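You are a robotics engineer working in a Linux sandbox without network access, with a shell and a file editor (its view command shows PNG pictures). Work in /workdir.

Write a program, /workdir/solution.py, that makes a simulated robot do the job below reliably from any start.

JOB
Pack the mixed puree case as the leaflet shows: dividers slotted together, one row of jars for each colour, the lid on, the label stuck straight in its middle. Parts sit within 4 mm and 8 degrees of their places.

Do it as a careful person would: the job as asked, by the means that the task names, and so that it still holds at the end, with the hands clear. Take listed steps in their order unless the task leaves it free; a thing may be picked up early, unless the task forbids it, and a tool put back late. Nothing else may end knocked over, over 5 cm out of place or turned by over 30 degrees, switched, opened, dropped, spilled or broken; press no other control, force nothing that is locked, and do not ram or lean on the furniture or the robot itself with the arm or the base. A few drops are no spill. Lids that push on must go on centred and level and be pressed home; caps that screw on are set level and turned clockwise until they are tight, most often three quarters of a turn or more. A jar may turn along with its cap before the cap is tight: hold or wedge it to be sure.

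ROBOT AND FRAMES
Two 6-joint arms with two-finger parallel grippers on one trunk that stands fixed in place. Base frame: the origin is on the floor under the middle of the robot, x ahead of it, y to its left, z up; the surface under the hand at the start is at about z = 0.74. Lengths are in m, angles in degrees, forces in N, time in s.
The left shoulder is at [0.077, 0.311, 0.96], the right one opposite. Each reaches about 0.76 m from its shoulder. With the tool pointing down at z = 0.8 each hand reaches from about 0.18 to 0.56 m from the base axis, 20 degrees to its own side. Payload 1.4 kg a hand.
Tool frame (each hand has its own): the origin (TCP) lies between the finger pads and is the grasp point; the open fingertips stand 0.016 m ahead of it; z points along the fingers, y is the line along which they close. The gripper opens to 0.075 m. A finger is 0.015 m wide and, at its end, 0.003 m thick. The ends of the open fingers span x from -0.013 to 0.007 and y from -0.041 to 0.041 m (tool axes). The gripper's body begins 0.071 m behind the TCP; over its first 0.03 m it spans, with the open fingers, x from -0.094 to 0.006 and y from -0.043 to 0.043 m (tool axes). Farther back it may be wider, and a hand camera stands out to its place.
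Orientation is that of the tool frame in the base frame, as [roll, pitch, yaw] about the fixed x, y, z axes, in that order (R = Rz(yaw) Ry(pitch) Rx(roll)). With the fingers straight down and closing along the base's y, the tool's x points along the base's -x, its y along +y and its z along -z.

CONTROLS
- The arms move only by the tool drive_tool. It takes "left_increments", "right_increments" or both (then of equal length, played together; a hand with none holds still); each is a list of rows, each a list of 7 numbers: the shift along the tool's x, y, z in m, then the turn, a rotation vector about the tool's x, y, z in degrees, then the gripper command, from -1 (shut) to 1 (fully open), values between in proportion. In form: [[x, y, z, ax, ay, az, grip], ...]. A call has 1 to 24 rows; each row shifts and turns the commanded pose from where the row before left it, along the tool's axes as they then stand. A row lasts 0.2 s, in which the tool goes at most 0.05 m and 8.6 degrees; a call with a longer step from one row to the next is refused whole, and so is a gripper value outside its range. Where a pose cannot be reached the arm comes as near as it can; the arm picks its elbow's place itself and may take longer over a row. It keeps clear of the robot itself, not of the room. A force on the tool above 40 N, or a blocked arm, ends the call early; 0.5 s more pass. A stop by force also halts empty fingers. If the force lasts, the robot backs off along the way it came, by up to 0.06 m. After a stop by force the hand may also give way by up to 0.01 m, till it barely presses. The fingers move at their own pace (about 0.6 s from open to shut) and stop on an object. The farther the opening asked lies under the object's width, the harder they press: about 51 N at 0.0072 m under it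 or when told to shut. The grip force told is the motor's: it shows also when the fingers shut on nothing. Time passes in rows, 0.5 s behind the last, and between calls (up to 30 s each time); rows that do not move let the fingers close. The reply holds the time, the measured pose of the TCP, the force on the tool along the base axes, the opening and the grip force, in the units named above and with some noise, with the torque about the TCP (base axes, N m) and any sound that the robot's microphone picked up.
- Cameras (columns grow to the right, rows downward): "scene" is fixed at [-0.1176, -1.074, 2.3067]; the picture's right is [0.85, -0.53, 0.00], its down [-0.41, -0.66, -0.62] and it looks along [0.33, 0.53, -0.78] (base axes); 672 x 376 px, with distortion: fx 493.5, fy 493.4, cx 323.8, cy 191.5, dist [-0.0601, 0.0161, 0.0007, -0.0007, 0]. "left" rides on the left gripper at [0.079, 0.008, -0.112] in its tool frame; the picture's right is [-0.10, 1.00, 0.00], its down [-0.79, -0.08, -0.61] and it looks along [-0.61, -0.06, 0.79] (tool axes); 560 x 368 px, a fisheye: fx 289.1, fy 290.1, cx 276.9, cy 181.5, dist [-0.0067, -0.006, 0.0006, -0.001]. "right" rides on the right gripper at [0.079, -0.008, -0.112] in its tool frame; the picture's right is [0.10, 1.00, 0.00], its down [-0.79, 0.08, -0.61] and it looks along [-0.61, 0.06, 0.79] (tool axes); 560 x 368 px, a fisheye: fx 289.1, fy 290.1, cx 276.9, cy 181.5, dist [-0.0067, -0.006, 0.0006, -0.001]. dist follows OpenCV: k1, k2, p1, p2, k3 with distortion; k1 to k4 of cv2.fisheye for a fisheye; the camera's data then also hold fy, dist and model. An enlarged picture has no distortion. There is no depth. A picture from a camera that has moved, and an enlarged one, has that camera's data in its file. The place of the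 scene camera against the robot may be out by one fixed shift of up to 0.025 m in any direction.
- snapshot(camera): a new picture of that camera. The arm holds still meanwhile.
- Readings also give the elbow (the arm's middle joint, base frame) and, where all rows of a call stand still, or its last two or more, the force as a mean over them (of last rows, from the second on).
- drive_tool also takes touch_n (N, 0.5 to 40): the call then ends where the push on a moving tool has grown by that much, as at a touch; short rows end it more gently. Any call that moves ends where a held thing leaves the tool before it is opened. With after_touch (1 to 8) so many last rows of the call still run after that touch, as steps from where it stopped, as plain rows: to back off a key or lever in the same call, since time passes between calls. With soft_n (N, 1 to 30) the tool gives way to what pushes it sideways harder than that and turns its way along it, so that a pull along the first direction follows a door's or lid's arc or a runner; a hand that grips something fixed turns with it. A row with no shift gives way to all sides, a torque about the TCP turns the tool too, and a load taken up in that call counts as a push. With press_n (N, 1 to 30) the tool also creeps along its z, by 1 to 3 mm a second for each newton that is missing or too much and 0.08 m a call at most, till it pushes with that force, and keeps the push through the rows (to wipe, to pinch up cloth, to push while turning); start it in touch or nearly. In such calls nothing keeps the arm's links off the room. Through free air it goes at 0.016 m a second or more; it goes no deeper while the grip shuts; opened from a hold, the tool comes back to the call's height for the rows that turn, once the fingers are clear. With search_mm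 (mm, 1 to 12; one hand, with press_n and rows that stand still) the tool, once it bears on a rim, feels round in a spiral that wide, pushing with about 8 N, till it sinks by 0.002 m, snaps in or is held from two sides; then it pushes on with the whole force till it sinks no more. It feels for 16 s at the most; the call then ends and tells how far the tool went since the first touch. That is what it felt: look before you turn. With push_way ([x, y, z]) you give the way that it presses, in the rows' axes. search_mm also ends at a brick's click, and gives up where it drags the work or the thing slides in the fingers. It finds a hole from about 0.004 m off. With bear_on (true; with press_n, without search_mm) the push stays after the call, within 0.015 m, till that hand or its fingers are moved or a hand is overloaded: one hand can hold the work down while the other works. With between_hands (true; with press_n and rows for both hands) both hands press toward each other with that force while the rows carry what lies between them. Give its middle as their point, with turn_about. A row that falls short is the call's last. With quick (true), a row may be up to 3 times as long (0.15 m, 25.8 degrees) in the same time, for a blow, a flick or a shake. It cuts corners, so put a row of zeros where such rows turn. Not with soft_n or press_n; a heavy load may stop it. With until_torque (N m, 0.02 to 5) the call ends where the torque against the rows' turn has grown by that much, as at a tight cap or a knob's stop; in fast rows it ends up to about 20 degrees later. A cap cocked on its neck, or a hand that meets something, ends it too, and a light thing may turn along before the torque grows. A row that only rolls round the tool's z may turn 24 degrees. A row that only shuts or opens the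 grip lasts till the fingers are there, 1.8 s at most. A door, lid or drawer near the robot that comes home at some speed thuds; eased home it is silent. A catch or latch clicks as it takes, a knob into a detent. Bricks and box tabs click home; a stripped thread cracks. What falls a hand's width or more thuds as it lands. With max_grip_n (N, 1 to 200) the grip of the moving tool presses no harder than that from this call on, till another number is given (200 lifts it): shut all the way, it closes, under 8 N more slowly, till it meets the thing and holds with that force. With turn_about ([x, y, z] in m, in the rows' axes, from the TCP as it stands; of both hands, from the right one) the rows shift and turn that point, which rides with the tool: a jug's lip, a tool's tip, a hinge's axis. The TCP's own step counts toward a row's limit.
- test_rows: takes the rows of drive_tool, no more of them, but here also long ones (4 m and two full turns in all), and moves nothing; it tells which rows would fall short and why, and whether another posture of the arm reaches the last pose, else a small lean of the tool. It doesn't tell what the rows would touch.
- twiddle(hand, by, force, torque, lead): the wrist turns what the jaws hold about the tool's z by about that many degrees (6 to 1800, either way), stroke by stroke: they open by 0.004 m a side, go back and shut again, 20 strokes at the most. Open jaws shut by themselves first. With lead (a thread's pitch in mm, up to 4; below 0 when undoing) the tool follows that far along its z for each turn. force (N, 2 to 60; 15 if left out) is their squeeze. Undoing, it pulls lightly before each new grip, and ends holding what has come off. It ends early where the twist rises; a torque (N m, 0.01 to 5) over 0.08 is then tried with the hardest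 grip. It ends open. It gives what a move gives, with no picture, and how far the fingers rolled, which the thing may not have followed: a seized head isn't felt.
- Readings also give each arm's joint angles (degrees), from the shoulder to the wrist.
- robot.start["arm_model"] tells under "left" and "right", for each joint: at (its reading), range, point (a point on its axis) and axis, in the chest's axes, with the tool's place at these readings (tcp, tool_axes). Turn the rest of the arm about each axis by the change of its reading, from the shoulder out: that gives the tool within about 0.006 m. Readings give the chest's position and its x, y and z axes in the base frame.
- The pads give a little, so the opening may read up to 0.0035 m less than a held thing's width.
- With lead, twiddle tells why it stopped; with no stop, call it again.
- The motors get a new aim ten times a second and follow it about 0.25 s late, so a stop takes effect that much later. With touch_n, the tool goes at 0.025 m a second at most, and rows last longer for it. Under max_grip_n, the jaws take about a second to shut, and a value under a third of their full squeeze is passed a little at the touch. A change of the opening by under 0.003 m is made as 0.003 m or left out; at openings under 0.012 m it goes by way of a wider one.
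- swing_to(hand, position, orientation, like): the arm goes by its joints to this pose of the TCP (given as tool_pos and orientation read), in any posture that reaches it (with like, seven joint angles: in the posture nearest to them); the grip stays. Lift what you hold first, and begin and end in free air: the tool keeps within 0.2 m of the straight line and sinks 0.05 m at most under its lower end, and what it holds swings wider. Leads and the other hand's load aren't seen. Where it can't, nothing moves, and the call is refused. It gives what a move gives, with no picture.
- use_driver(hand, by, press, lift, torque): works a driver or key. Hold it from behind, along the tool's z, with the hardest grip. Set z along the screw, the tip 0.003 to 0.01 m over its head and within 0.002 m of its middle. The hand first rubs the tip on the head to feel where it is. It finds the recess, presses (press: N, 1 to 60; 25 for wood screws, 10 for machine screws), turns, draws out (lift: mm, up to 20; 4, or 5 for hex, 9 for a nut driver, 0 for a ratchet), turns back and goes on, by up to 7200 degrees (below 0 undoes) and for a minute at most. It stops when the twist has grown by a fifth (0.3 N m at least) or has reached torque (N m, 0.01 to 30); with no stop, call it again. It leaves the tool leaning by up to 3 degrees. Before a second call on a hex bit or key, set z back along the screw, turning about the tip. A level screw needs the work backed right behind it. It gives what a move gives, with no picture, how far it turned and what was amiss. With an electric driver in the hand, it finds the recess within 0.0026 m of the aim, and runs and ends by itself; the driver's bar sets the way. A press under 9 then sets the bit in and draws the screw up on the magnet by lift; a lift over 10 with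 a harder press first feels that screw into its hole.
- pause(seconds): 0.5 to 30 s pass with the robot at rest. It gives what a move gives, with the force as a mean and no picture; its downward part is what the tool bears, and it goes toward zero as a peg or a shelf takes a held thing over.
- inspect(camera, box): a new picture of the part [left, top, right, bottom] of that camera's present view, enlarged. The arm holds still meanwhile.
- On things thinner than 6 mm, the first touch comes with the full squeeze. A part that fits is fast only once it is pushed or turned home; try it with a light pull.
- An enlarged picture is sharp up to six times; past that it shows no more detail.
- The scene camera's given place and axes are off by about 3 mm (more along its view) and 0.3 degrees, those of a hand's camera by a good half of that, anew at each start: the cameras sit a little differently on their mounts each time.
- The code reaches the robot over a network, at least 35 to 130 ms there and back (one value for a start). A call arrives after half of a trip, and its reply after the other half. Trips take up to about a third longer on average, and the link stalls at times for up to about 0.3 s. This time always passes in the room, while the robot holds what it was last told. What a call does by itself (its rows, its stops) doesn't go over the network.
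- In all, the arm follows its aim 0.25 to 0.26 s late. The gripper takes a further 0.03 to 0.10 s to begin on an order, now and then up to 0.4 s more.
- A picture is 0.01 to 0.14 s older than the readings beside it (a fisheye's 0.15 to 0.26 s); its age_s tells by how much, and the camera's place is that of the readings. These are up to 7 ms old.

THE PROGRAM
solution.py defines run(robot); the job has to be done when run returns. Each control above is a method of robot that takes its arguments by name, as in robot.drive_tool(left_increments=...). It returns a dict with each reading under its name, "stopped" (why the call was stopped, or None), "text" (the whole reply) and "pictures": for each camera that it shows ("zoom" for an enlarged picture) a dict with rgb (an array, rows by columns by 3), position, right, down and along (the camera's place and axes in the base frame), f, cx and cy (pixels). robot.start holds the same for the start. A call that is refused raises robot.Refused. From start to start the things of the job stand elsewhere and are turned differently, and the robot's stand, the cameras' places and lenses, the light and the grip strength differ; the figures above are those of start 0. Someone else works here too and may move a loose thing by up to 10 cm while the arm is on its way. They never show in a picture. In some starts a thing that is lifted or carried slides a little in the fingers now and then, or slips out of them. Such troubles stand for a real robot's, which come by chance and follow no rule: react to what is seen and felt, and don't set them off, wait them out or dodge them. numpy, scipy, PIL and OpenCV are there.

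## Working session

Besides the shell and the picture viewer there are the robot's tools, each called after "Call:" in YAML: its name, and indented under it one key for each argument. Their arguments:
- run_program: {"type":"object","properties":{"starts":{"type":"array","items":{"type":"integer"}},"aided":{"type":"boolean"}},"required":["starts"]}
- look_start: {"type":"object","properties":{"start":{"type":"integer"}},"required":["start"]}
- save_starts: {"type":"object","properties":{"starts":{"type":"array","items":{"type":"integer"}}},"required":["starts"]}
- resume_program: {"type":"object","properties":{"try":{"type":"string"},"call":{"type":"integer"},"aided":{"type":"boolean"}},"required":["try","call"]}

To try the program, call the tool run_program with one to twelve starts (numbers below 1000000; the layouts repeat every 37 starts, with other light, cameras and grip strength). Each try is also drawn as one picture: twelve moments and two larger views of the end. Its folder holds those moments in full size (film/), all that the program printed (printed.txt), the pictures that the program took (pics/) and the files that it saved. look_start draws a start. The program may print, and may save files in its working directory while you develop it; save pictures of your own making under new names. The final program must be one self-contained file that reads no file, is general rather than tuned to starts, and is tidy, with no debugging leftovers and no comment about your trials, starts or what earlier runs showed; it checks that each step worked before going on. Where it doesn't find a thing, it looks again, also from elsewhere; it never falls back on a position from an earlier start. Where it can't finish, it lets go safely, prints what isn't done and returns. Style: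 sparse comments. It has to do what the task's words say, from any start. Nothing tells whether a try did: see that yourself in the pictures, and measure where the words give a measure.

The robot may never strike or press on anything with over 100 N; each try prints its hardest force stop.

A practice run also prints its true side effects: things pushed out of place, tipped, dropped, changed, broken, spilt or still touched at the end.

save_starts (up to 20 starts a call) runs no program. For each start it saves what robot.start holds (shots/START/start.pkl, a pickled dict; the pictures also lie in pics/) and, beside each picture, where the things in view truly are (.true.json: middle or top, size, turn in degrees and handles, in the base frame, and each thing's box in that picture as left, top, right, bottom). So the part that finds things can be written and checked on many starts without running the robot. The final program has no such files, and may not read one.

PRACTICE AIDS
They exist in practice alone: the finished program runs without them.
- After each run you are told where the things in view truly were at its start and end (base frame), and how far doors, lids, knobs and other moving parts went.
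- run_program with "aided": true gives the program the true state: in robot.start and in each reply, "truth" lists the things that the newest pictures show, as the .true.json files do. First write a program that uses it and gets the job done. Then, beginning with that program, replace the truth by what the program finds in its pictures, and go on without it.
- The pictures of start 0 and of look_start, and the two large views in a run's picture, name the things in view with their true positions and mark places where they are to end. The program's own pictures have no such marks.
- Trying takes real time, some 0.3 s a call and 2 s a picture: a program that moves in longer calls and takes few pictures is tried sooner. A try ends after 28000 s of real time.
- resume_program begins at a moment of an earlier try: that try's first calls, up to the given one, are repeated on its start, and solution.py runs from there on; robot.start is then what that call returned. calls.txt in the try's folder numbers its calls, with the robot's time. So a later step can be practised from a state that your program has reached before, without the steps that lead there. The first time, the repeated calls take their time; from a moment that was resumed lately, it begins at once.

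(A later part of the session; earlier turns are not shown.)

```bash
cd /workdir && cat src/models.py src/room.py
```

```text
def block(x0, x1, y0, y1, z0, z1):
    return np.array([[x0 + x1, y0 + y1, z0 + z1], [x1 - x0, y1 - y0, z1 - z0]]) / 2


def mix(shot, weights):
    return shot.rgb @ np.float32(weights)


class Thing:
    """A thing's edges for the cameras and its solids for the hands, in its own frame."""
    z, strong, noise, enough, weight = TABLE, .25, 1., 30, 0.
    lift, likely, near, share, slack = 0., .3, 1., .7, 1.

    def maps(self, shot):
        return [shot.blue]


class Case(Thing):
    name, pattern, level, yaws = 'case', CASE_PATTERN, .815, range(0, 180, 5)
    A, B, H, FLOOR, PITCH = .1125, .084, .075, .004, .057
    solids = [block(-.1205, .1205, -.088, .088, 0, FLOOR), block(-.1205, .1205, B, .088, 0, H),
              block(-.1205, .1205, -.088, -B, 0, H), block(A, .1205, -.088, .088, 0, H), block(-.1205, -A, -.088, .088, 0, H)]

    def edges(self, eye):
        a, b, h = self.A, self.B, self.H
        E = [edge([-a + .004, s * b, h], [a - .004, s * b, h], [0, s, 0]) for s in (1, -1)]
        E += [edge([s * a, y0, h], [s * a, y1, h], [s, 0, 0]) for s in (1, -1)
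              for y0, y1 in ((-b + .003, -.035), (-.021, .021), (.035, b - .003))]
        return np.concatenate(E)


class Strip(Thing):
    """The origin is the middle of the top edge."""
    enough, weight, width = 12, .01, .0023

    def __init__(self, index):
        self.index, self.long = index, index < 2
        self.name = f'{"long" if self.long else "short"} strip {index + 1 - 2 * (not self.long)}'
        self.a, self.h = (.115, .048) if self.long else (.0825, .05)
        self.in_rack = pose([0, RACK[index][0], .008 + self.h])
        self.solids = [block(-self.a, self.a, -.0015, .0015, -self.h, 0)]

    def top(self):
        cuts = [-.111, -.064, -.05, -.007, .007, .05, .064, .111] if self.long else [-.079, .079]
        return np.concatenate([edge([x0, 0, 0], [x1, 0, 0], [0, 1, 0], 0, .003) for x0, x1 in zip(cuts[::2], cuts[1::2])])

    def held(self, first, shot, T):
        """The strip's pose in the hand: flat between the pads, its side measured on its top edge."""
        across = np.array([0, np.sign(T[1, 1]), 0])
        along = T[:3, 0] * [1, 0, 1] / np.hypot(T[0, 0], T[2, 0])
        T = inv(shot.mount) @ pose(T[:3, 3] * [1, 0, 1], np.c_[along, across, np.cross(along, across)])
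        fit = track(shot, T, self.top(), [shot.blue], shot.free, np.diag([.3, 1, .3, 1, 1, 5]) ** 2 * 1e-6)
        LOG('held', self.name, fit)
        return shot.mount @ fit['T'] if fit and fit['share'] > .6 else None

    def ends(self, eye, depth):
        E = []
        for s in (1, -1):
            y = np.sign(eye[1]) * (.0015 if s * eye[0] < self.a else -.0015)
            E.append(edge([s * self.a, y, -.004], [s * self.a, y, -depth], [-s, 0, 0], 1, step=.003))
        return np.concatenate(E)

    def edges(self, eye):
        return np.r_[self.top(), self.ends(eye, .03)]

    def maps(self, shot):
        return [shot.blue, 1.5 * mix(shot, [1, 0, -1])]


def moved(E, T):
    return np.c_[apply(T, E[:, :3]), E[:, 3:6] @ T[:3, :3].T, E[:, 6:9] @ T[:3, :3].T, E[:, 9:]]


class Rack(Thing):
    name, pattern, level, yaws = 'rack', RACK_PATTERN, .797, range(-140, -40, 3)
    solids = [block(-.078, .078, -.078, .078, 0, .008), block(-.058, .058, -.073, .073, 0, .026)]
    enough, maps = 15, Strip.maps

    def __init__(self, strips):
        self.strips = list(strips)

    def edges(self, eye):
        return np.concatenate([moved(s.edges(apply(inv(s.in_rack), eye)), s.in_rack) for s in self.strips])


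class Jar(Thing):
    PROFILE = [(.068, 0), (.068, .021), (.0665, .022), (.055, .022), (.046, .0255), (.004, .0255), (0, .022), (0, 0)]
    HUES = {'purple': (.6, -1), 'green': (-1, .4), 'orange': (1, .1)}
    strong, noise, slack, enough, weight, width = .15, 1.5, 1.5, 16, .17, .044
    solids = [block(-.02, .02, -.02, .02, 0, .068)]

    def __init__(self, colour, index):
        self.colour, self.name = colour, f'{colour} jar {index + 1}'

    def edges(self, eye):
        t = np.linspace(0, 2 * np.pi, 48, endpoint=False)
        out, round_ = np.c_[np.cos(t), np.sin(t), 0 * t], np.c_[-np.sin(t), np.cos(t), 0 * t]
        E = [np.c_[r * out + [0, 0, z], round_, -out, np.zeros((48, 2))] for z, r in self.PROFILE[1:-1]]
        for z0, z1, r in ((.056, .066, .022), (.006, .036, .0255)):
            for s in (1, -1):
                a = np.arctan2(eye[1], eye[0]) + s * np.arccos(min(1, r / np.hypot(*eye[:2])))
                n = np.array([np.cos(a), np.sin(a), 0])
                E.append(edge(r * n + [0, 0, z0], r * n + [0, 0, z1], -n, step=.003))
        E = np.concatenate(E)
        ray = [0, 0, .04] - eye
        across = np.linalg.svd(ray[None])[2][1:]
        flat = (E[:, :3] - eye) @ across.T / ((E[:, :3] - eye) @ ray)[:, None] * (ray @ ray)
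        hull = ConvexHull(flat).equations
        gap = flat @ hull[:, :2].T + hull[:, 2]
        normal = hull[np.argmax(gap, 1), :2] @ across
        tangent = E[:, 3:6] @ across.T @ across
        along = abs((normal * tangent).sum(1)) < .25 * np.linalg.norm(tangent, axis=1)
        E[:, 6:9] = -normal
        cap = np.c_[.0213 * out + [0, 0, .0677], round_, -out, np.ones(48), np.zeros(48)]
        opaque = abs(E[:, 2] - .046) > .008
        return np.r_[E[(gap.max(1) > -.00008) & along & opaque], cap[out @ -ray > .4 * np.hypot(*ray[:2])]]

    def maps(self, shot):
        a, b = self.HUES[self.colour]
        return [np.clip(a * shot.rg + b * shot.gb, 0, 1.1), np.log(shot.rgb.mean(2) + .08)]

    def held(self, first, shot, T):
        """The jar's pose in the hand, from how its print has moved since the first picture."""
        eye = apply(inv(T), shot.mount[:3, 3])
        t, z = np.meshgrid(np.arctan2(eye[1], eye[0]) + np.linspace(-.85, .85, 26), np.arange(.005, .04, .0013))
        move = slide(first, shot, apply(T, np.c_[.0255 * np.cos(t.flat), .0255 * np.sin(t.flat), z.flat]))
        return None if move is None else move @ T

    def shows_cap(self, shot, T):
        """Whether the picture has the cap of this colour where pose T has it."""
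        t = np.linspace(0, 2 * np.pi, 40, endpoint=False)
        out = np.c_[np.cos(t), np.sin(t), 0 * t]
        E = np.c_[.0213 * out + [0, 0, .0677], out @ rz(np.pi / 2).T, -out, np.ones(40), np.zeros(40)]
        spread = np.diag([2, 2, 1.5, 1, 1, 1]) ** 2 * 1e-6
        fit = track(shot, inv(shot.camera()) @ T, E, self.maps(shot), shot.free, spread, .12, 1.5, 1.2)
        hue, seen = shot.at(shot.colour(self.colour), apply(T, .014 * out + [0, 0, .068]))
        LOG('cap', self.name, fit, hue.mean(), seen.mean())
        return bool(fit) and fit['count'] >= 20 and fit['odd'] < 4 and seen.mean() > .6 and hue[seen].mean() > .6


class Lid(Thing):
    """The origin is the middle of the top face."""
    name, pattern, level, yaws = 'lid', LID_PATTERN, .7965, range(0, 180, 5)
    A, B, BAND, H = .125, .0927, .0705, .028
    z, lift, strong, weight = .7965, .001, .1, .05
    solids = [block(-A, A, -B, B, -H, 0)]

    def edges(self, eye):
        a, b, c, h = self.A, self.B, self.BAND, self.H
        E = []
        for s in (1, -1):
            E += [edge([-a + .004, s * y, 0], [a - .004, s * y, 0], [0, side, 0], step=.007) for y, side in ((c, -s), (b, s))]
            E += [edge([s * a, t * (c + .003), 0], [s * a, t * (b - .003), 0], [s, 0, 0]) for t in (1, -1)]
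            if s * eye[1] > b + .04:
                E.append(edge([-a + .004, s * b, -h], [a - .004, s * b, -h], [0, 0, 1], step=.01))
            if s * eye[0] > a + .04:
                E.append(edge([s * a, -b + .004, -h], [s * a, b - .004, -h], [0, 0, 1], step=.01))
            elif s * eye[0] < a - .01:
                E.append(edge([s * a, -c + .004, 0], [s * a, c - .004, 0], [-s, 0, 0]))
        return np.concatenate(E)

    def maps(self, shot):
        return [mix(shot, [1, -1, 0])]


class Label(Thing):
    """The origin is the label's middle; y points to the top of its text."""
    name, pattern, level, yaws = 'label', LABEL_PATTERN, .815, range(-126, -50, 6)
    A, B = .038, .038
    z, lift, enough, strong, noise, near, share = .815, .002, 40, .4, 2., .28, .8
    solids = [block(-.052, .052, -.012, .085, -.075, 0), block(-A, A, -B, B, -.001, 0)]

    def edges(self, eye):
        a, b = self.A, self.B
        return np.concatenate([e for s in (1, -1) for e in (
            edge([-a + .002, s * b, 0], [a - .002, s * b, 0], [0, -s, 0], step=.003),
            edge([s * a, -b + .002, 0], [s * a, b - .002, 0], [-s, 0, 0], step=.003))])


def fit_thing(shot, thing, T, cov):
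    """Track a thing from its likely pose in the camera; None where the picture doesn't bear it out."""
    fit = track(shot, T, thing.edges(inv(T)[:3, 3]), thing.maps(shot), shot.free, cov, thing.strong, thing.noise, thing.slack)
    return fit if fit and fit['count'] >= thing.enough else None


def find_jars(shots, colour, count=6):
    """Places where the pictures agree on a cap of that colour, with the share of agreement."""
    top = floor_grid(TABLE + .068, (.1, .85, -.62, .6))
    r = np.hypot(*np.mgrid[-11:12, -11:12]) * CELL
    disc, ring = [(m / m.sum()).astype(np.float32) for m in (r < .0185, (r > .026) & (r < .032))]
    total, weight, views = 0, 1e-6, 0
    for shot in shots:
        cap, seen = shot.at(shot.colour(colour), top)
        eye = shot.camera()[:3, 3]
        slant = (eye[2] - top[..., 2]) / np.linalg.norm(top - eye, axis=-1)
        w = (cv2.filter2D(seen.astype(np.float32), -1, disc) > .97) * (slant > .42) * slant ** 2
        body, below = shot.at(shot.colour('tinted'), top - [0, 0, .045])
        score = cv2.filter2D(cap, -1, disc) - .3 * cv2.filter2D(cap * seen, -1, ring) - .5 * (1 - body) * below
        total, weight, views = total + w * score, weight + w, views + (w > 0)
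    score = (total / (weight + .05)).astype(np.float32)
    return [(v, top[i, j, :2], views[i, j]) for i, j, v in peaks(score, count, .045)]


@lru_cache(None)
def hand_balls(hand, millimetres):
    """Spheres (x, y, z, radius) that cover the hand at an opening, in the tool's frame."""
    levels, backs, thicks = np.array(FINGER[::-1]).T
    balls = []
    for z in (.016, .012, .007, .002, -.003, -.009, -.016, -.024, -.033, -.043, -.053, -.063):
        back, thick = np.interp(z, levels, backs), np.interp(z, levels, thicks)
        for s in np.linspace(0, 1, 3 + int(-back / .012)):
            balls += [[.006 + s * (back - .006), side * (millimetres / 2000 + y), z, 0]
                      for side in (1, -1) for y in (0, thick * (1 - .4 * s))]
    balls += [[x, y, z, .008] for x in np.linspace(-.086, -.002, 7) for y in np.linspace(-.038, .038, 7) for z in (-.077, -.095)]
    balls += [[x, .008 * SIDE[hand], z, r] for x, z, r in ((.079, -.112, .016), (.088, -.124, .018), (.06, -.13, .014),
                                                          (.04, -.135, .014), (.02, -.135, .014))]
    return np.array(balls + [[-.044, 0, -.125, .04], [-.044, 0, -.166, .04]])


def outline_balls(solids):
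    """Points on the edges of some blocks."""
    points = []
    for centre, half in solids:
        for axis in range(3):
            line = np.linspace(-1, 1, int(half[axis] / .006) + 2)
            points += [centre + half * np.roll([s, u, v], axis) for s in line for u in (1, -1) for v in (1, -1)]
    return np.c_[points, np.zeros(len(points))]


def carry(T, balls):
    return np.c_[apply(T, balls[:, :3]), balls[:, 3]]


def arm_balls(hand, q):
    origins = chain(hand, q)[0]
    points = [a + s * (b - a) for a, b, n in ((origins[2], origins[3], 6), (origins[3], origins[4], 2))
              for s in np.linspace(0, 1, n)]
    return np.c_[points, np.full(len(points), .042)]


def body_gap(hand, balls):
    """How far a hand keeps from its own shoulder and from the robot's post."""
    x, y, _, r = balls.T
    shoulder = np.hypot(x - .06, y - .3 * SIDE[hand]) - .085
    return (np.minimum(shoulder, np.hypot(x, np.maximum(abs(y) - .06, 0)) - .135) - r).min()


class Room:
    """What stands around a hand: blocks, jars and the other arm."""

    def __init__(self, blocks, jars, balls):
        self.turns = np.array([T[:3, :3] for T, _ in blocks])
        self.centres = np.array([apply(T, solid[0]) for T, solid in blocks])
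        self.halves = np.array([solid[1] for _, solid in blocks])
        self.jars, self.balls = np.reshape(jars, (-1, 3)), balls

    def gap(self, balls, floor=TABLE):
        P, r = balls[:, :3], balls[:, 3]
        gaps = [(P[:, 2] - r).min() - floor]
        d = abs((P - self.centres[:, None]) @ self.turns) - self.halves[:, None]
        gaps.append((np.linalg.norm(np.maximum(d, 0), axis=2) + np.minimum(d.max(2), 0) - r).min())
        low = P[:, 2] - r < .87
        if len(self.jars) and low.any():
            d = P[low] - self.jars[:, None]
            for radius, height in ((.0255, .052), (.022, .068)):
                out, up = np.hypot(d[..., 0], d[..., 1]) - radius, d[..., 2] - height
                gaps.append((np.hypot(np.maximum(out, 0), np.maximum(up, 0)) + np.minimum(np.maximum(out, up), 0) - r[low]).min())
        if len(self.balls):
            gaps.append((cdist(P[::3], self.balls[:, :3]) - r[::3, None] - self.balls[:, 3]).min() - .025)
        return min(gaps)
```

```bash
cd /workdir && cat src/bench.py src/strips.py
```

```text
D = np.radians
ROUGH = np.diag([.007, .007, .01, .04, .04, .05]) ** 2
WIDE = [(.28, .45, 1., 8, 8), (.44, .32, .99, 5, 10), (.28, .14, 1., -12, 8)]
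MORE = [(.42, .46, .98, -45, 15), (.42, .12, .98, 35, 15), (.54, .3, .98, -15, 22), (.36, .3, 1., 50, 12), (.36, .3, 1., -50, 12)]


def yaw_of(T):
    return np.arctan2(T[1, 0], T[0, 0])


def radial(hand, P):
    return np.arctan2(P[1] - .3 * SIDE[hand], P[0] - .06)


def raised(T, by):
    return shifted(T, [0, 0, by])


class Bench:
    """Knows where things are, and moves the arms among them."""

    def __init__(self, robot):
        self.robot = robot
        self.arms = {hand: Arm(robot, hand) for hand in SIDE}
        self.left, self.right = self.arms['left'], self.arms['right']
        self.cal = Calibration(self.arms)
        self.strips = [Strip(i) for i in range(5)]
        self.case, self.rack, self.lid, self.label = Case(), Rack(self.strips), Lid(), Label()
        self.jars, self.standing, self.packed, self.walls = [], [], {}, []

    def where(self, thing):
        if thing in self.packed:
            return self.where(self.case) @ self.packed[thing]
        if thing in self.rack.strips:
            return self.where(self.rack) @ thing.in_rack
        return self.cal.place(thing.name)

    def stand(self, thing, T, spread=.008):
        self.cal.put(thing.name, pose([*T[:2, 3], thing.z], T[:3, :3]), spread, height=thing.lift)
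        if thing not in self.standing:
            self.standing.append(thing)

    def other(self, arm):
        return self.left if arm is self.right else self.right

    def room(self, arm, skip=(), alone=False):
        things = self.standing + list(self.packed) + (self.rack.strips if self.rack in self.standing else [])
        things = [(t, self.where(t)) for t in things if t not in skip]
        blocks = [(T, s) for t, T in things if not isinstance(t, Jar) for s in t.solids] + self.walls
        blocks.append((pose(), block(-.3, .09, -.2, .2, 0, 1.6)))
        other = self.other(arm)
        balls = [] if alone else np.r_[self.balls(other, other.link())[::4], arm_balls(other.hand, other.link())]
        return Room(blocks, [T[:3, 3] for t, T in things if isinstance(t, Jar)], balls)

    def balls(self, arm, q):
        own = hand_balls(arm.hand, round(arm.opening * 1000))
        if arm.held:
            own = np.r_[own, carry(arm.in_hand, outline_balls(arm.held.solids))]
        return np.r_[carry(true_tool(arm.hand, q, arm.err), own), arm_balls(arm.hand, q)]

    def gap(self, arm, room, q):
        balls = self.balls(arm, q)
        return min(room.gap(balls), body_gap(arm.hand, balls[:-8]))

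    def leeway(self, arm, room, T, opening):
        balls = carry(T, hand_balls(arm.hand, round(opening * 1000)))
        return min(room.gap(balls), body_gap(arm.hand, balls) - .005)

    def fits(self, arm, room, T, opening, margin):
        return self.leeway(arm, room, T, opening) > margin

    def reaches(self, arm, T, rise=0.):
        return ik(arm.hand, T)[1] > -.5 and all(arm.solve(raised(T, z))[1] > .06 for z in {0., rise})

    def take(self, arm, thing):
        T = inv(arm.tool()) @ self.where(thing)
        if isinstance(thing, Jar):
            T[1, 3] -= apply(T, [0, 0, .062])[1]
        arm.held, arm.in_hand, arm.first = thing, T, (self.picture(arm), T)

    def measure_held(self, shot):
        arm = shot.arm
        T = arm.held.held(arm.first[0], shot, arm.first[1])
        if T is not None:
            arm.in_hand = T
        return T is not None

    def line_up(self, arm):
        """Measure the held thing and the case in one picture."""
        shot = self.picture(arm)
        self.measure_held(shot)
        self.cal.loosen('case')
        if not self.check(shot, self.case, .5):
            raise Trouble('the case is not where it was')

    def feel_down(self, arm, goal, start, end, point, offsets, step=.003):
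        """Lower goal(height, offset); where it catches, try the other offsets. Gives the one that went in."""
        for offset in offsets:
            arm.line(goal(start, offset), .004)
            now = arm.sink(lambda height: goal(height, offset), start, end, point, step)
            if now < end + .003:
                return offset
            LOG('note', 'caught', arm.held.name, now, offset)
            start = now + .005
            arm.line(goal(start, offset), .003)
        raise Trouble(f'the {arm.held.name} is caught on its way')

    def let_go(self, arm, opening):
        arm.held = None
        arm.fingers(opening, rows=3)

    def travel(self, arm, T):
        """Go to a pose by the joints, round whatever is in the way."""
        if not arm.synced:
            arm.sync()
        (b, space), a, A = arm.solve(T), arm.link(), arm.tool()
        if space < -.05:
            raise Trouble('a pose is out of reach')
        room = self.room(arm)
        need = min(.02, self.gap(arm, room, a) - .002, self.gap(arm, room, b) - .002)
        yaw = (a[0] + b[0]) / 2
        hub = pose([.06 + .34 * np.cos(yaw), .3 * SIDE[arm.hand] + .34 * np.sin(yaw), .98], aim(yaw, .4))
        best = None
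        for vias in ([], [raised(A, .04), raised(T, .04)], [hub], [raised(A, .04), hub, raised(T, .04)],
                     [raised(A, .08), hub, raised(T, .08)]):
            stops = [a] + [q for q, space in map(arm.solve, vias) if space > 0] + [b]
            path = []
            for p, q in zip(stops, stops[1:]):
                far = np.linalg.norm(fk(arm.hand, q)[:3, 3] - fk(arm.hand, p)[:3, 3])
                n = int(max(abs(q - p).max() / .09, far / .03)) + 2
                s = np.arange(1, n + 1) / n
                path += [p + (q - p) * k for k in .5 * s + .5 * s * s * (3 - 2 * s)]
            gap = min(self.gap(arm, room, q) for q in path)
            if best is None or gap > best[0]:
                best = gap, path
            if gap >= need:
                break
        if best[0] < min(need, .004) - .002:
            raise Trouble('there is no free way for the arm')
        arm.follow(best[1], still=2)

    def post(self, arm, x, y, z, heading, tilt):
        side = SIDE[arm.hand]
        return pose([x, y * side, z], aim(D(heading) * side, D(tilt)))

    def park(self, arm):
        T = self.post(arm, *WIDE[0])
        if np.linalg.norm(arm.tool()[:3, 3] - T[:3, 3]) > .03:
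            self.travel(arm, T)

    def withdraw(self, arm):
        """Lift a hand straight up until it is clear of everything."""
        for _ in range(6):
            T = raised(arm.tool(), .025)
            if self.gap(arm, self.room(arm, alone=True), arm.link()) > .02 or not self.reaches(arm, T):
                return
            arm.line(T, .008)

    def picture(self, arm):
        reply = self.robot.snapshot(camera=arm.hand)
        arm.take(reply)
        return Shot(reply['pictures'][arm.hand], arm)

    def viewpoint(self, arm, P, dist, turn, lean):
        """A free pose that shows a point from about that distance, side and slant."""
        room = self.room(arm)
        options = sorted((abs(dl) / 20 + abs(dt) / 40 + abs(dd) / .06, dl, dt, dd) for dl in range(-25, 45, 5)
                         for dt in range(-90, 91, 15) for dd in (0, -.04, .04, .08, .14, .2))
        for _, dl, dt, dd in options:
            h, l = radial(arm.hand, P) + D(turn + dt), D(lean + dl)
            R = aim(h, l - D(22))
            eye = P - (dist + dd) * np.array([np.sin(l) * np.cos(h), np.sin(l) * np.sin(h), -np.cos(l)])
            T = pose(eye - R @ arm.mount[:3, 3], R)
            if min(T[2, 3], eye[2] - .01) > .855 and self.reaches(arm, T) and self.gap(arm, room, arm.solve(T)[0]) > .025:
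                return T
        raise Trouble('there is nowhere to look from')

    def look(self, arm, P, dist=.24, turn=0, lean=30):
        self.travel(arm, self.viewpoint(arm, np.asarray(P), dist, turn, lean))
        return self.picture(arm)

    def check(self, shot, thing, share=.6):
        """Whether the picture shows a standing thing where it should be; refines all that is known."""
        T, cov = self.cal.expect(shot, thing.name)
        fit = fit_thing(shot, thing, T, 2 * cov)
        ok = bool(fit) and fit['share'] > share and fit['odd'] < 5
        LOG('check', shot.hand, thing.name, fit)
        if ok:
            self.cal.learn(shot, thing.name, fit)
        return ok

    def spot(self, thing, shots, box=(.1, .95, -.8, .7)):
        """Find a thing anew in some pictures."""
        found = [(v, T, shot) for shot in shots for v, T in search(shot, thing.level, thing.pattern, box, D(thing.yaws))]
        for value, T, shot in sorted(found, key=lambda f: -f[0])[:4]:
            T = pose([*T[:2, 3], thing.z], T[:3, :3])
            fit = fit_thing(shot, thing, inv(shot.camera()) @ T, ROUGH) if value > thing.likely else None
            LOG('spot', shot.hand, thing.name, fit, value, T)
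            if fit and fit['share'] > thing.share:
                self.stand(thing, T, .03)
                if np.linalg.norm(fit['T'][:3, 3]) < thing.near:
                    self.cal.learn(shot, thing.name, fit)
                return True
        return False

    def seek(self, arm, thing, shots=(), **options):
        """Find a thing in the given pictures, else from other places."""
        if self.spot(thing, shots, **options):
            return
        for view in WIDE + MORE:
            self.travel(arm, self.post(arm, *view))
            if self.spot(thing, [self.picture(arm)], **options):
                return
        raise Trouble(f'the {thing.name} is not to be seen')

    def confirm(self, arm, thing, shot):
        if not self.check(shot, thing):
            self.seek(arm, thing, [shot])

    def tour(self, arm, views):
        shots = []
        for view in views:
            self.travel(arm, self.post(arm, *view))
            shots.append(self.picture(arm))
        return shots

    def circle(self, arm, thing, views):
        shots = []
        for turn, lean, dist in views:
            shots.append(self.look(arm, [*self.where(thing)[:2, 3], thing.level], dist, turn, lean))
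            self.confirm(arm, thing, shots[-1])
        return shots

    def count_jars(self, shots):
        """List the jars that stand on the table."""
        self.standing = [t for t in self.standing if not isinstance(t, Jar)]
        for colour in Jar.HUES:
            free = [jar for jar in self.jars if jar.colour == colour and jar not in self.packed]
            for value, p, _ in find_jars(shots, colour, 10):
                covered = any((abs(apply(inv(self.where(t)), [*p, 0])[:2]) < [.125, .095]).all()
                              for t in (self.lid, self.case) if t in self.standing)
                if free and value > .55 and not covered:
                    self.stand(free[0], pose([*p, TABLE]))
                    near = sorted(shots, key=lambda s: np.linalg.norm(s.camera()[:2, 3] - p))
                    if sum(self.check(shot, free[0], .62) for shot in near) > (value < .75):
                        free.pop(0)
                    else:
                        self.standing.remove(free[0])
        return all(jar in self.standing or jar in self.packed for jar in self.jars)

    def survey(self):
        left, right = self.left, self.right
        self.jars = [Jar(colour, i) for colour in Jar.HUES for i in range(4)]
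        seen_left = self.tour(left, WIDE[::-1])
        wide = self.tour(right, WIDE)
        left.mount, right.mount = true_mount(seen_left), true_mount(wide)
        self.seek(right, self.case, wide)
        close = self.circle(right, self.case, [(0, 28, .26), (55, 28, .24), (-50, 28, .24), (0, 48, .22), (15, 20, .19)])
        for shot in wide:
            self.check(shot, self.case)
        self.seek(right, self.rack, wide)
        close += self.circle(right, self.rack, [(0, 30, .22)])
        self.seek(right, self.lid, wide + close[-1:])
        self.park(right)
        seen_left += self.circle(left, self.case, [(0, 45, .28), (-40, 45, .28), (35, 35, .26)])
        for shot in seen_left[:3]:
            self.check(shot, self.case)
        seen_left += self.tour(left, MORE[:2])
        self.seek(left, self.label, seen_left)
        seen_left += self.circle(left, self.label, [(0, 35, .18)])
        shots = wide + close + seen_left
        if not self.count_jars(shots):
            shots += self.tour(left, MORE[2:])
            self.count_jars(shots)
        C = self.where(self.case)
        self.far_side = np.sign(C[0, 1] + .3 * C[1, 1])
        self.ground = np.array([self.where(t)[:2, 3] for t in self.standing])


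TIP = pose([-.001, 0, .016])
HALF_TURN = pose(R=rz(np.pi))
SIDEWAYS = (0, .0025, -.0025, .005, -.005)


class Dividers(Bench):
    """Takes the strips from their rack and slots them into the case."""

    def seat(self, strip):
        c = self.case
        if strip.long:
            return pose([0, (strip.index - .5) * c.PITCH, c.FLOOR + strip.h])
        return pose([(strip.index - 3) * c.PITCH, 0, c.FLOOR + strip.h], rz(np.pi / 2))

    def plan_strip(self, strip, case=None):
        """The hand's pose on the strip and the strip's pose in the case; None if it's out of reach."""
        arm = self.right
        start, end = self.where(strip), (self.where(self.case) if case is None else case) @ self.seat(strip)
        room = self.room(arm, [strip], alone=True)
        there = room if case is None else self.packed_room(case, self.strips[:strip.index])
        options = [(abs(tilt - 13) / 15 + back / .04, tilt, back) for tilt in range(0, 51, 5)
                   for back in ((.016, .0285, .04, .075) if strip.long else (.005, .057))]
        for _, tilt, back in sorted(options):
            G = pose([-back, 0, -.017], aim(0, D(tilt))) @ inv(TIP)
            picks = [F for F in (pose(), HALF_TURN) if self.reaches(arm, start @ F @ G, .085)
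                     and self.fits(arm, room, start @ F @ G, .02, .003)]
            puts = [F for F in (pose(), HALF_TURN) if picks and self.reaches(arm, end @ F @ G, .09)
                    and self.fits(arm, there, end @ F @ G, .012, .003)]
            if puts:
                A, B = [max(ways, key=lambda F: arm.solve(T @ F @ G)[1]) for ways, T in ((picks, start), (puts, end))]
                return A @ G, self.seat(strip) @ B @ A
        return None

    def packed_room(self, case, strips):
        blocks = [(case, s) for s in self.case.solids] + [(case @ self.seat(s), s.solids[0]) for s in strips]
        return Room(blocks, [], [])

    def fetch_strip(self, strip):
        arm = self.right
        arm.fingers(.075)
        self.confirm(arm, self.rack, self.look(arm, self.where(strip)[:3, 3], .2, 0, 28))
        plan = self.plan_strip(strip)
        if plan is None:
            raise Trouble(f'the place of the {strip.name} is out of reach')
        G = plan[0]
        arm.fingers(.02)
        self.travel(arm, raised(self.where(strip) @ G, .04))
        if not self.check(self.picture(arm), self.rack, .5):
            raise Trouble('the rack is not where it was')
        T = self.where(strip) @ G
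        arm.line(T, .008)
        arm.settle(T, .0012)
        if not .001 < arm.fingers(0, 50, 4) < .005:
            arm.fingers(.02)
            raise Trouble(f'the fingers missed the {strip.name}')
        self.take(arm, strip)
        self.rack.strips.remove(strip)
        arm.line(raised(arm.tool(), .075), .012)

    def slot_strip(self, strip):
        """Dip the near end in, move it to its wall, then level the strip and lower it."""
        arm, rim = self.right, self.case.H - self.case.FLOOR
        seat = max((self.seat(strip) @ F for F in (pose(), HALF_TURN)),
                   key=lambda T: arm.solve(raised(self.where(self.case) @ T @ inv(arm.in_hand), .05))[1])
        near = np.sign(arm.in_hand[0, 0])
        corner = pose([near * strip.a, 0, -strip.h])

        def goal(height, side=0., out=.0005, lean=0.):
            T = self.where(self.case) @ seat @ corner @ pose([near * out, side, height], ry(near * lean))
            return T @ inv(corner) @ inv(arm.in_hand)

        def dipped(height, side=0., out=-.0015):
            return goal(height, side, out, .014 / (2 * strip.a))
        self.travel(arm, dipped(rim + .016))
        self.line_up(arm)
        point = apply(arm.in_hand, corner[:3, 3])
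        side = self.feel_down(arm, dipped, rim + .008, rim - .005, point, SIDEWAYS)
        arm.through([dipped(rim - .007, side, .0025), goal(rim - .011, side, .002)], .003)
        LOG('entered', arm.miss(goal(rim - .011, side, .002), point)[0] * 1e3)
        self.picture(arm)
        self.feel_down(arm, goal, rim - .012, 0, arm.in_hand[:3, 3], SIDEWAYS, .004)
        arm.fingers(.014)
        arm.held = None
        self.packed[strip] = seat
        self.cal.loosen('case')
        arm.line(raised(arm.tool(), .07), .012)

    def pack_strip(self):
        strip = next(s for s in self.strips if s not in self.packed)
        if not self.right.held:
            self.fetch_strip(strip)
        self.slot_strip(strip)
        self.right.fingers(.075)
        self.confirm(self.right, self.case, self.look(self.right, self.where(self.case)[:3, 3] + [0, 0, .06], .22, 0, 25))
```

```bash
cd /workdir && cat src/jars.py src/job.py src/dbg.py src/x3.py src/x2.py tools/build.sh tools/brief.sh tools/pics.py
```

```text
PAD = pose([-.004, 0, .008])
TILTS = (8, 16, 24, 32, 40, 48, 56, 64)
WIDE_JAWS, EASED_JAWS = .064, .048
AROUND = .002 * np.array([(0, 0), (1, 1), (-1, -1), (1, -1), (-1, 1)])


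def on_cap(P, heading, tilt):
    """The hand's pose on the cap of a jar that stands at P."""
    lowest = min(.008 / np.cos(D(tilt)), .01 / np.sin(D(tilt)))
    return pose(np.add(P, [0, 0, .0562 + lowest]), aim(heading, D(tilt))) @ inv(PAD)


class Jars(Dividers):
    """Carries the jars into their cells, by way of the table where no one arm can."""

    def cells(self, colour):
        c = self.case
        row = self.far_side * (1 - list(Jar.HUES).index(colour))
        return [pose([(i - 1.5) * c.PITCH, row * c.PITCH, c.FLOOR]) for i in range(4)]

    def holds(self, arm, room, P, opening, drops=(0,), rise=.095):
        """For each tilt, the best way to hold a jar at P: its cost, heading and height."""
        ways = {}
        if np.hypot(P[0] - .06, P[1] - .3 * SIDE[arm.hand]) > .73:
            return ways
        for tilt in TILTS:
            for turn in range(-90, 91, 10):
                heading = radial(arm.hand, P) + D(turn)
                T = on_cap(P, heading, tilt)
                cost = abs(turn) / 90 + abs(tilt - 16) / 30
                if cost > ways.get(tilt, [9])[0] or not self.reaches(arm, T, rise):
                    continue
                for drop in drops:
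                    gap = self.leeway(arm, room, raised(T, drop), opening)
                    if gap > .0008:
                        total = cost + drop / .006 + .003 / gap
                        ways[tilt] = min(ways.get(tilt, (9,)), (total, heading, drop))
        return {tilt: way for tilt, way in ways.items() if len(way) == 3}

    def picks(self, jar, P=None):
        P = self.where(jar)[:3, 3] if P is None else P
        return {(arm, tilt): way for arm in self.arms.values()
                for tilt, way in self.holds(arm, self.room(arm, [jar], True), P, WIDE_JAWS + .004).items()}

    def puts(self, cell):
        P = (self.where(self.case) @ cell)[:3, 3]
        return {(arm, tilt): way for arm in self.arms.values()
                for tilt, way in self.holds(arm, self.room(arm, alone=True), P, EASED_JAWS - .002, np.arange(0, .019, .003), .09).items()}

    def free_spots(self, jar):
        """Clear places on the table, well inside the ground that the job's things stood on."""
        room = self.room(self.left, [jar], True)
        hull = ConvexHull(self.ground).equations
        spots = [np.array([x, y, TABLE]) for x in np.arange(.25, self.where(self.case)[0, 3] + .03, .025)
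                 for y in np.arange(-.25, .45, .025)]
        return [P for P in spots if (hull[:, :2] @ P[:2] + hull[:, 2]).max() < 0
                and room.gap(np.array([[*P[:2], z, .0255] for z in (.75, .79)]), 0) > .035]

    def plan_detour(self, jar, picks, puts):
        """A spot where one hold can set the jar down and another can take it on."""
        def rough(P):
            return min(max(np.hypot(P[0] - .06, P[1] - .3 * SIDE[arm.hand]), .38) for arm, _ in picks) ** 2 + \
                min(max(np.hypot(P[0] - .06, P[1] - .3 * SIDE[arm.hand]), .38) for arm, _ in puts) ** 2
        plans = []
        for P in sorted(self.free_spots(jar), key=rough)[:40:2]:
            there = self.picks(jar, P)
            first, second = [[(ways[k][0] + there[k][0], k) for k in ways if k in there] for ways in (picks, puts)]
            if first and second:
                cost, key = min(first, key=lambda way: way[0])
                plans.append((cost + min(way[0] for way in second), key, P, there[key][1]))
            if len(plans) == 4:
                break
        return min(plans, key=lambda plan: plan[0])[1:] if plans else None

    def lift_jar(self, arm, jar, heading, tilt):
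        self.park(self.other(arm))
        arm.fingers(WIDE_JAWS)
        P = self.where(jar)[:3, 3]
        shot = self.look(arm, P + [0, 0, .05], .19, np.degrees(heading - radial(arm.hand, P)), min(tilt + 25, 60))
        self.cal.loosen(jar.name)
        if not self.check(shot, jar, .55):
            raise Trouble(f'the {jar.name} is not where it was')
        self.travel(arm, raised(on_cap(self.where(jar)[:3, 3], heading, tilt), .035))
        arm.line(raised(on_cap(self.where(jar)[:3, 3], heading, tilt), .002), .008)
        self.cal.loosen(jar.name)
        if not self.check(self.picture(arm), jar, .5):
            raise Trouble(f'the {jar.name} is not between the fingers')
        T = on_cap(self.where(jar)[:3, 3], heading, tilt)
        arm.settle(T, .0015)
        LOG('on cap', arm.miss(T)[0] * 1e3)
        width = arm.fingers(0, 50, 4)
        LOG('width', width)
        if not .04 < width < .047:
            arm.fingers(WIDE_JAWS, rows=3)
            raise Trouble(f'the fingers missed the cap of the {jar.name}')
        self.take(arm, jar)
        self.standing.remove(jar)
        arm.line(raised(arm.tool(), .09), .012)

    def upright(self, arm, P, heading):
        """The hand's pose that has the held jar standing at P."""
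        axis = arm.in_hand[:3, 2]
        tilt = np.arctan2(-axis[0], -axis[2])
        R = aim(heading, tilt)
        return pose(P - R @ arm.in_hand[:3, 3], R)

    def cell_jar(self, arm, jar, cell, heading, drop):
        def goal(height, offset=(0, 0)):
            return self.upright(arm, apply(self.where(self.case) @ cell, [*offset, height]), heading)
        self.travel(arm, goal(.088))
        self.line_up(arm)
        inward = -np.sign(cell[:2, 3]) * (abs(cell[:2, 3]) > .05)
        self.feel_down(arm, goal, .08, .063, arm.in_hand[:3, 3], AROUND + .002 * inward, .004)
        self.feel_down(arm, goal, .06, drop, arm.in_hand[:3, 3], AROUND - .001 * inward, .004)
        self.let_go(arm, EASED_JAWS)
        self.packed[jar] = cell
        self.cal.loosen('case')
        arm.line(raised(arm.tool(), .06), .01)
        shot = self.look(arm, self.where(jar)[:3, 3] + [0, 0, .068], .24, 0, 30)
        self.confirm(arm, self.case, shot)
        if not jar.shows_cap(shot, self.where(jar)):
            raise Trouble(f'the {jar.name} is not seen in its cell')

    def stand_jar(self, arm, jar, P, heading):
        self.travel(arm, self.upright(arm, P + [0, 0, .088], heading))
        self.measure_held(self.picture(arm))
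        arm.through([self.upright(arm, P + [0, 0, z], heading) for z in (.012, -.001)], .007)
        self.let_go(arm, WIDE_JAWS)
        self.stand(jar, pose(P))
        arm.line(raised(arm.tool(), .06), .01)
        if not self.check(self.picture(arm), jar, .55):
            raise Trouble(f'the {jar.name} does not stand where it was put')

    def open_cells(self, colour):
        return [c for c in self.cells(colour) if not any(np.allclose(c, T) for T in self.packed.values())]

    def unload_jar(self, arm):
        """Find a cell, else a free spot, for the jar that a hand still holds."""
        jar, axis = arm.held, arm.in_hand[:3, 2]
        key = arm, min(TILTS, key=lambda tilt: abs(D(tilt) - np.arctan2(-axis[0], -axis[2])))
        ways = [(puts[key], cell) for cell in self.open_cells(jar.colour) for puts in [self.puts(cell)] if key in puts]
        if ways and self.troubles < 3:
            way, cell = min(ways, key=lambda w: w[0])
            return self.cell_jar(arm, jar, cell, *way[1:])
        for P in sorted(self.free_spots(jar), key=lambda P: np.linalg.norm(P - arm.tool()[:3, 3])):
            there = self.picks(jar, P)
            if key in there:
                return self.stand_jar(arm, jar, P, there[key][1])
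        raise Trouble(f'there is nowhere to put the {jar.name}')

    def pack_jar(self):
        """Bring the next jar into its row, or a step nearer to it."""
        for arm in self.arms.values():
            if arm.held:
                return self.unload_jar(arm)
        colour = next(jar.colour for jar in self.jars if jar not in self.packed)
        jars = [jar for jar in self.standing if isinstance(jar, Jar) and jar.colour == colour]
        if not jars:
            raise Trouble(f'a {colour} jar is not to be seen')
        cells = self.open_cells(colour)
        picks, puts = [self.picks(jar) for jar in jars], [self.puts(cell) for cell in cells]
        best = [[min(((a[k][0] + b[k][0], k) for k in a if k in b), key=lambda way: way[0], default=(15, None))
                 for b in puts] for a in picks]
        costs = np.array([[way[0] for way in row] for row in best])
        i, j = min(zip(*linear_sum_assignment(costs)), key=lambda pair: costs[pair] + 50 * (not picks[pair[0]]))
        key = best[i][j][1]
        if key:
            LOG('direct', jars[i].name, key[0].hand, key[1], picks[i][key], puts[j][key], cells[j][:2, 3] * 1e3)
            self.lift_jar(key[0], jars[i], picks[i][key][1], key[1])
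            self.cell_jar(key[0], jars[i], cells[j], *puts[j][key][1:])
            return
        plan = picks[i] and puts[j] and self.plan_detour(jars[i], picks[i], puts[j])
        if not plan:
            raise Trouble(f'there is no way to bring the {jars[i].name} to its cell')
        key, P, heading = plan
        LOG('detour', jars[i].name, key[0].hand, key[1], P * 1e3)
        self.lift_jar(key[0], jars[i], picks[i][key][1], key[1])
        self.stand_jar(key[0], jars[i], P, heading)


class Job(Jars):
    def take_stock(self):
        """Get clear, then look anew at whatever may have changed."""
        for arm in self.arms.values():
            self.withdraw(arm)
        for arm in self.arms.values():
            self.park(arm)
        free = [arm for arm in (self.right, self.left) if not arm.held]
        shots = []
        for arm in free:
            arm.fingers(.075)
            self.cal.loosen('case', .004, .03)
            shots.append(self.look(arm, self.where(self.case)[:3, 3] + [0, 0, .06], .27, 0, 35))
            self.confirm(arm, self.case, shots[-1])
            if len(free) == 2:
                shots += self.tour(arm, WIDE + MORE[:2])
            self.park(arm)
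        if len(free) == 2:
            self.count_jars(shots)

    def insist(self, step, progress, goal):
        """Repeat a step until the goal is reached; after trouble, take stock and go on."""
        self.troubles, shaken = 0, False
        for _ in range(60):
            before = progress()
            if before == goal:
                return
            try:
                if shaken:
                    self.take_stock()
                shaken = False
                step()
            except (Trouble, self.robot.Refused) as why:
                LOG('note', 'trouble', str(why))
                self.troubles, shaken = self.troubles + 1, True
                if self.troubles > 5:
                    raise
            if progress() > before:
                self.troubles = 0
        raise Trouble('the work does not get on')

    def work(self):
        self.survey()
        self.park(self.left)
        self.insist(self.pack_strip, lambda: len(self.packed), 5)
        self.insist(self.pack_jar, lambda: len(self.packed), 17)


import pickle, traceback
np.set_printoptions(precision=1, suppress=True, linewidth=200)
SHOTS = []
def LOG(*a):
    out = []
    for x in a:
        if isinstance(x, dict): out.append('n%d/%d odd%.1f d%s %s' % (x['count'], x['seen'].sum(), x['odd'], x['shift'][:3] * 1e3, np.degrees(x['shift'][3:])))
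        elif isinstance(x, np.ndarray) and x.shape == (4, 4): out.append('(%.4f %.4f %.4f|%s)' % (*x[:3, 3], Rot.from_matrix(x[:3, :3]).as_euler('xyz', degrees=True)))
        elif isinstance(x, tuple): out.append('(' + ' '.join('%.3g' % v for v in x) + ')')
        elif isinstance(x, (float, np.floating)): out.append('%.4g' % x)
        else: out.append(str(x))
    if a[0] == 'check' and a[3] is None: return
    with open('log.txt', 'a') as f: f.write('#%d ' % len(SHOTS) + ' '.join(out) + '\n')
def _picture(self, arm):
    reply = self.robot.snapshot(camera=arm.hand)
    arm.take(reply)
    s = Shot(reply['pictures'][arm.hand], arm)
    SHOTS.append(dict(read=reading(reply, arm.hand), tag='', truth=reply.get('truth'), tool=arm.tool(), in_hand=arm.in_hand, hand=arm.hand, pic=s.pic, opening=arm.opening, link=s.link, mount=arm.mount, err=arm.err.copy(),
                      held={h: (a.held.name, a.tool() @ a.in_hand) for h, a in self.arms.items() if a.held},
                      things={t.name: self.where(t) for t in self.standing + list(self.packed)}))
    return s
Bench.picture = _picture
MOVES = []
_follow = Arm.follow
def _f(self, path, *a, **k):
    q0, way = self.q.copy(), self.way.copy()
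    _follow(self, path, *a, **k)
    MOVES.append(dict(hand=self.hand, k=len(SHOTS), n=len(path), q0=q0, way0=way, way=self.way.copy(), q=self.q.copy(), want=path[-1] - self.play, cmd=ik(self.hand, self.cmd)[0], w=self.held.weight if self.held else 0, bias=self.bias.copy(), fr=self.friction.copy()))
Arm.follow = _f
_init = Shot.__init__
def _shot(self, pic, arm):
    _init(self, pic, arm); self.pic = pic
Shot.__init__ = _shot
def save_state(job, path):
    n = lambda t: t and t.name
    arms = {h: {k: (n(v) if k in ('held', 'lost') else v) for k, v in vars(a).items() if k not in ('robot', 'first')} for h, a in job.arms.items()}
    pickle.dump(dict(arms=arms, cal=(job.cal.slots, job.cal.x, job.cal.P), standing=[n(t) for t in job.standing], rack=[n(t) for t in job.rack.strips],
                     packed={n(t): T for t, T in job.packed.items()}, rest={k: v for k, v in vars(job).items() if isinstance(v, (np.ndarray, float, int))}), open(path, 'wb'))
def load_state(robot, path):
    S = pickle.load(open(path, 'rb'))
    def init(a, robot, hand): a.robot = robot; a.first = None; vars(a).update(S['arms'][hand])
    Arm.__init__ = init
    job = Job(robot); job.jars = [Jar(c, i) for c in Jar.HUES for i in range(4)]
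    by = {t.name: t for t in job.jars + job.strips + [job.case, job.rack, job.lid, job.label]}; by[None] = None
    job.cal.slots, job.cal.x, job.cal.P = S['cal']; vars(job).update(S['rest'])
    job.standing = [by[n] for n in S['standing']]; job.rack.strips = [by[n] for n in S['rack']]; job.packed = {by[n]: T for n, T in S['packed'].items()}
    for a in job.arms.values(): a.held, a.lost = by[a.held], by[a.lost]
    return job
_run = run
def run(robot):
    try: _run(robot)
    except Exception: LOG(traceback.format_exc()); print(traceback.format_exc().splitlines()[-1][:150])
    if 'JOB' in globals(): save_state(JOB, 'state.pkl')
    pickle.dump(dict(log=SHOTS, moves=MOVES, truth=robot.start.get('truth')), open('log.pkl', 'wb'))


def run(robot):
    global JOB
    job = JOB = Job(robot)
    job.work()
    job.park(job.left)
    job.right.fingers(.075)
    job.look(job.right, job.where(job.case)[:3, 3] + [0, 0, .05], .22, 0, 20)

TIP = pose([-.001, 0, .016])


def zoom(robot, shot, P, w=168):
    u, v = shot.pixels(P)
    h = w * 368 // 560
    u, v = int(np.clip(u - w / 2, 0, 560 - w)), int(np.clip(v - h / 2, 0, 368 - h))
    robot.inspect(camera=shot.hand, box=[u, v, u + w, v + h])


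def run(robot):
    job = Bench(robot)
    left, right, label = job.left, job.right, job.label
    job.survey()
    job.circle(left, label, [(-35, 35, .18), (35, 45, .18)])
    W = job.where(label)
    LOG('label', W)
    at = lambda x, y, z, dip, turn=0: W @ pose([x, y, z], pinch(np.pi / 2 + D(turn), D(dip), D(90))) @ inv(TIP)
    def go(*a, pic=True):
        T = at(*a)
        left.line(T, .003)
        r = robot.pause(seconds=.5)
        LOG('go', a, left.miss(T, TIP[:3, 3])[0] * 1e3, left.opening, r['left_wrist_force'])
        if pic:
            zoom(robot, job.picture(left), apply(left.tool(), [0, 0, .05]), 260)
    left.fingers(.024)
    job.standing.remove(label)
    job.travel(left, at(0, -.07, .04, 28))
    left.line(at(0, -.055, -.003, 28), .01)
    go(0, -.026, -.003, 28, pic=False)
    LOG('width', left.fingers(0, 50, 4))
    for a in ((0, -.026, .008, 28), (0, -.025, .018, 28), (0, -.023, .03, 28), (0, -.021, .042, 28)):
        go(*a)
#!/bin/bash
cd /workdir/src; cat $(for n in "$@"; do echo $n.py; done) > ../solution.py
#!/bin/bash
# brief.sh RUN_DIR [pattern]
grep -E " (${2:-note|direct|detour|stopped|width|entered}) " $1/log.txt | cut -c1-${3:-130}
"""pics.py RUN_DIR cols scale k k k  (k = the #index of the log: picture k is the last one taken at #k)"""
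from t_label import *
L=pickle.load(open('/workdir/runs/'+sys.argv[1]+'/log.pkl','rb'))['log'];ims=[]
for k in sys.argv[4:]:
    im=np.array(L[int(k)-1]['pic']['rgb']).copy();cv2.putText(im,k,(5,25),0,.9,(255,255,0),2);ims.append(im)
grid(ims,int(sys.argv[2]),scale=float(sys.argv[3]))
```

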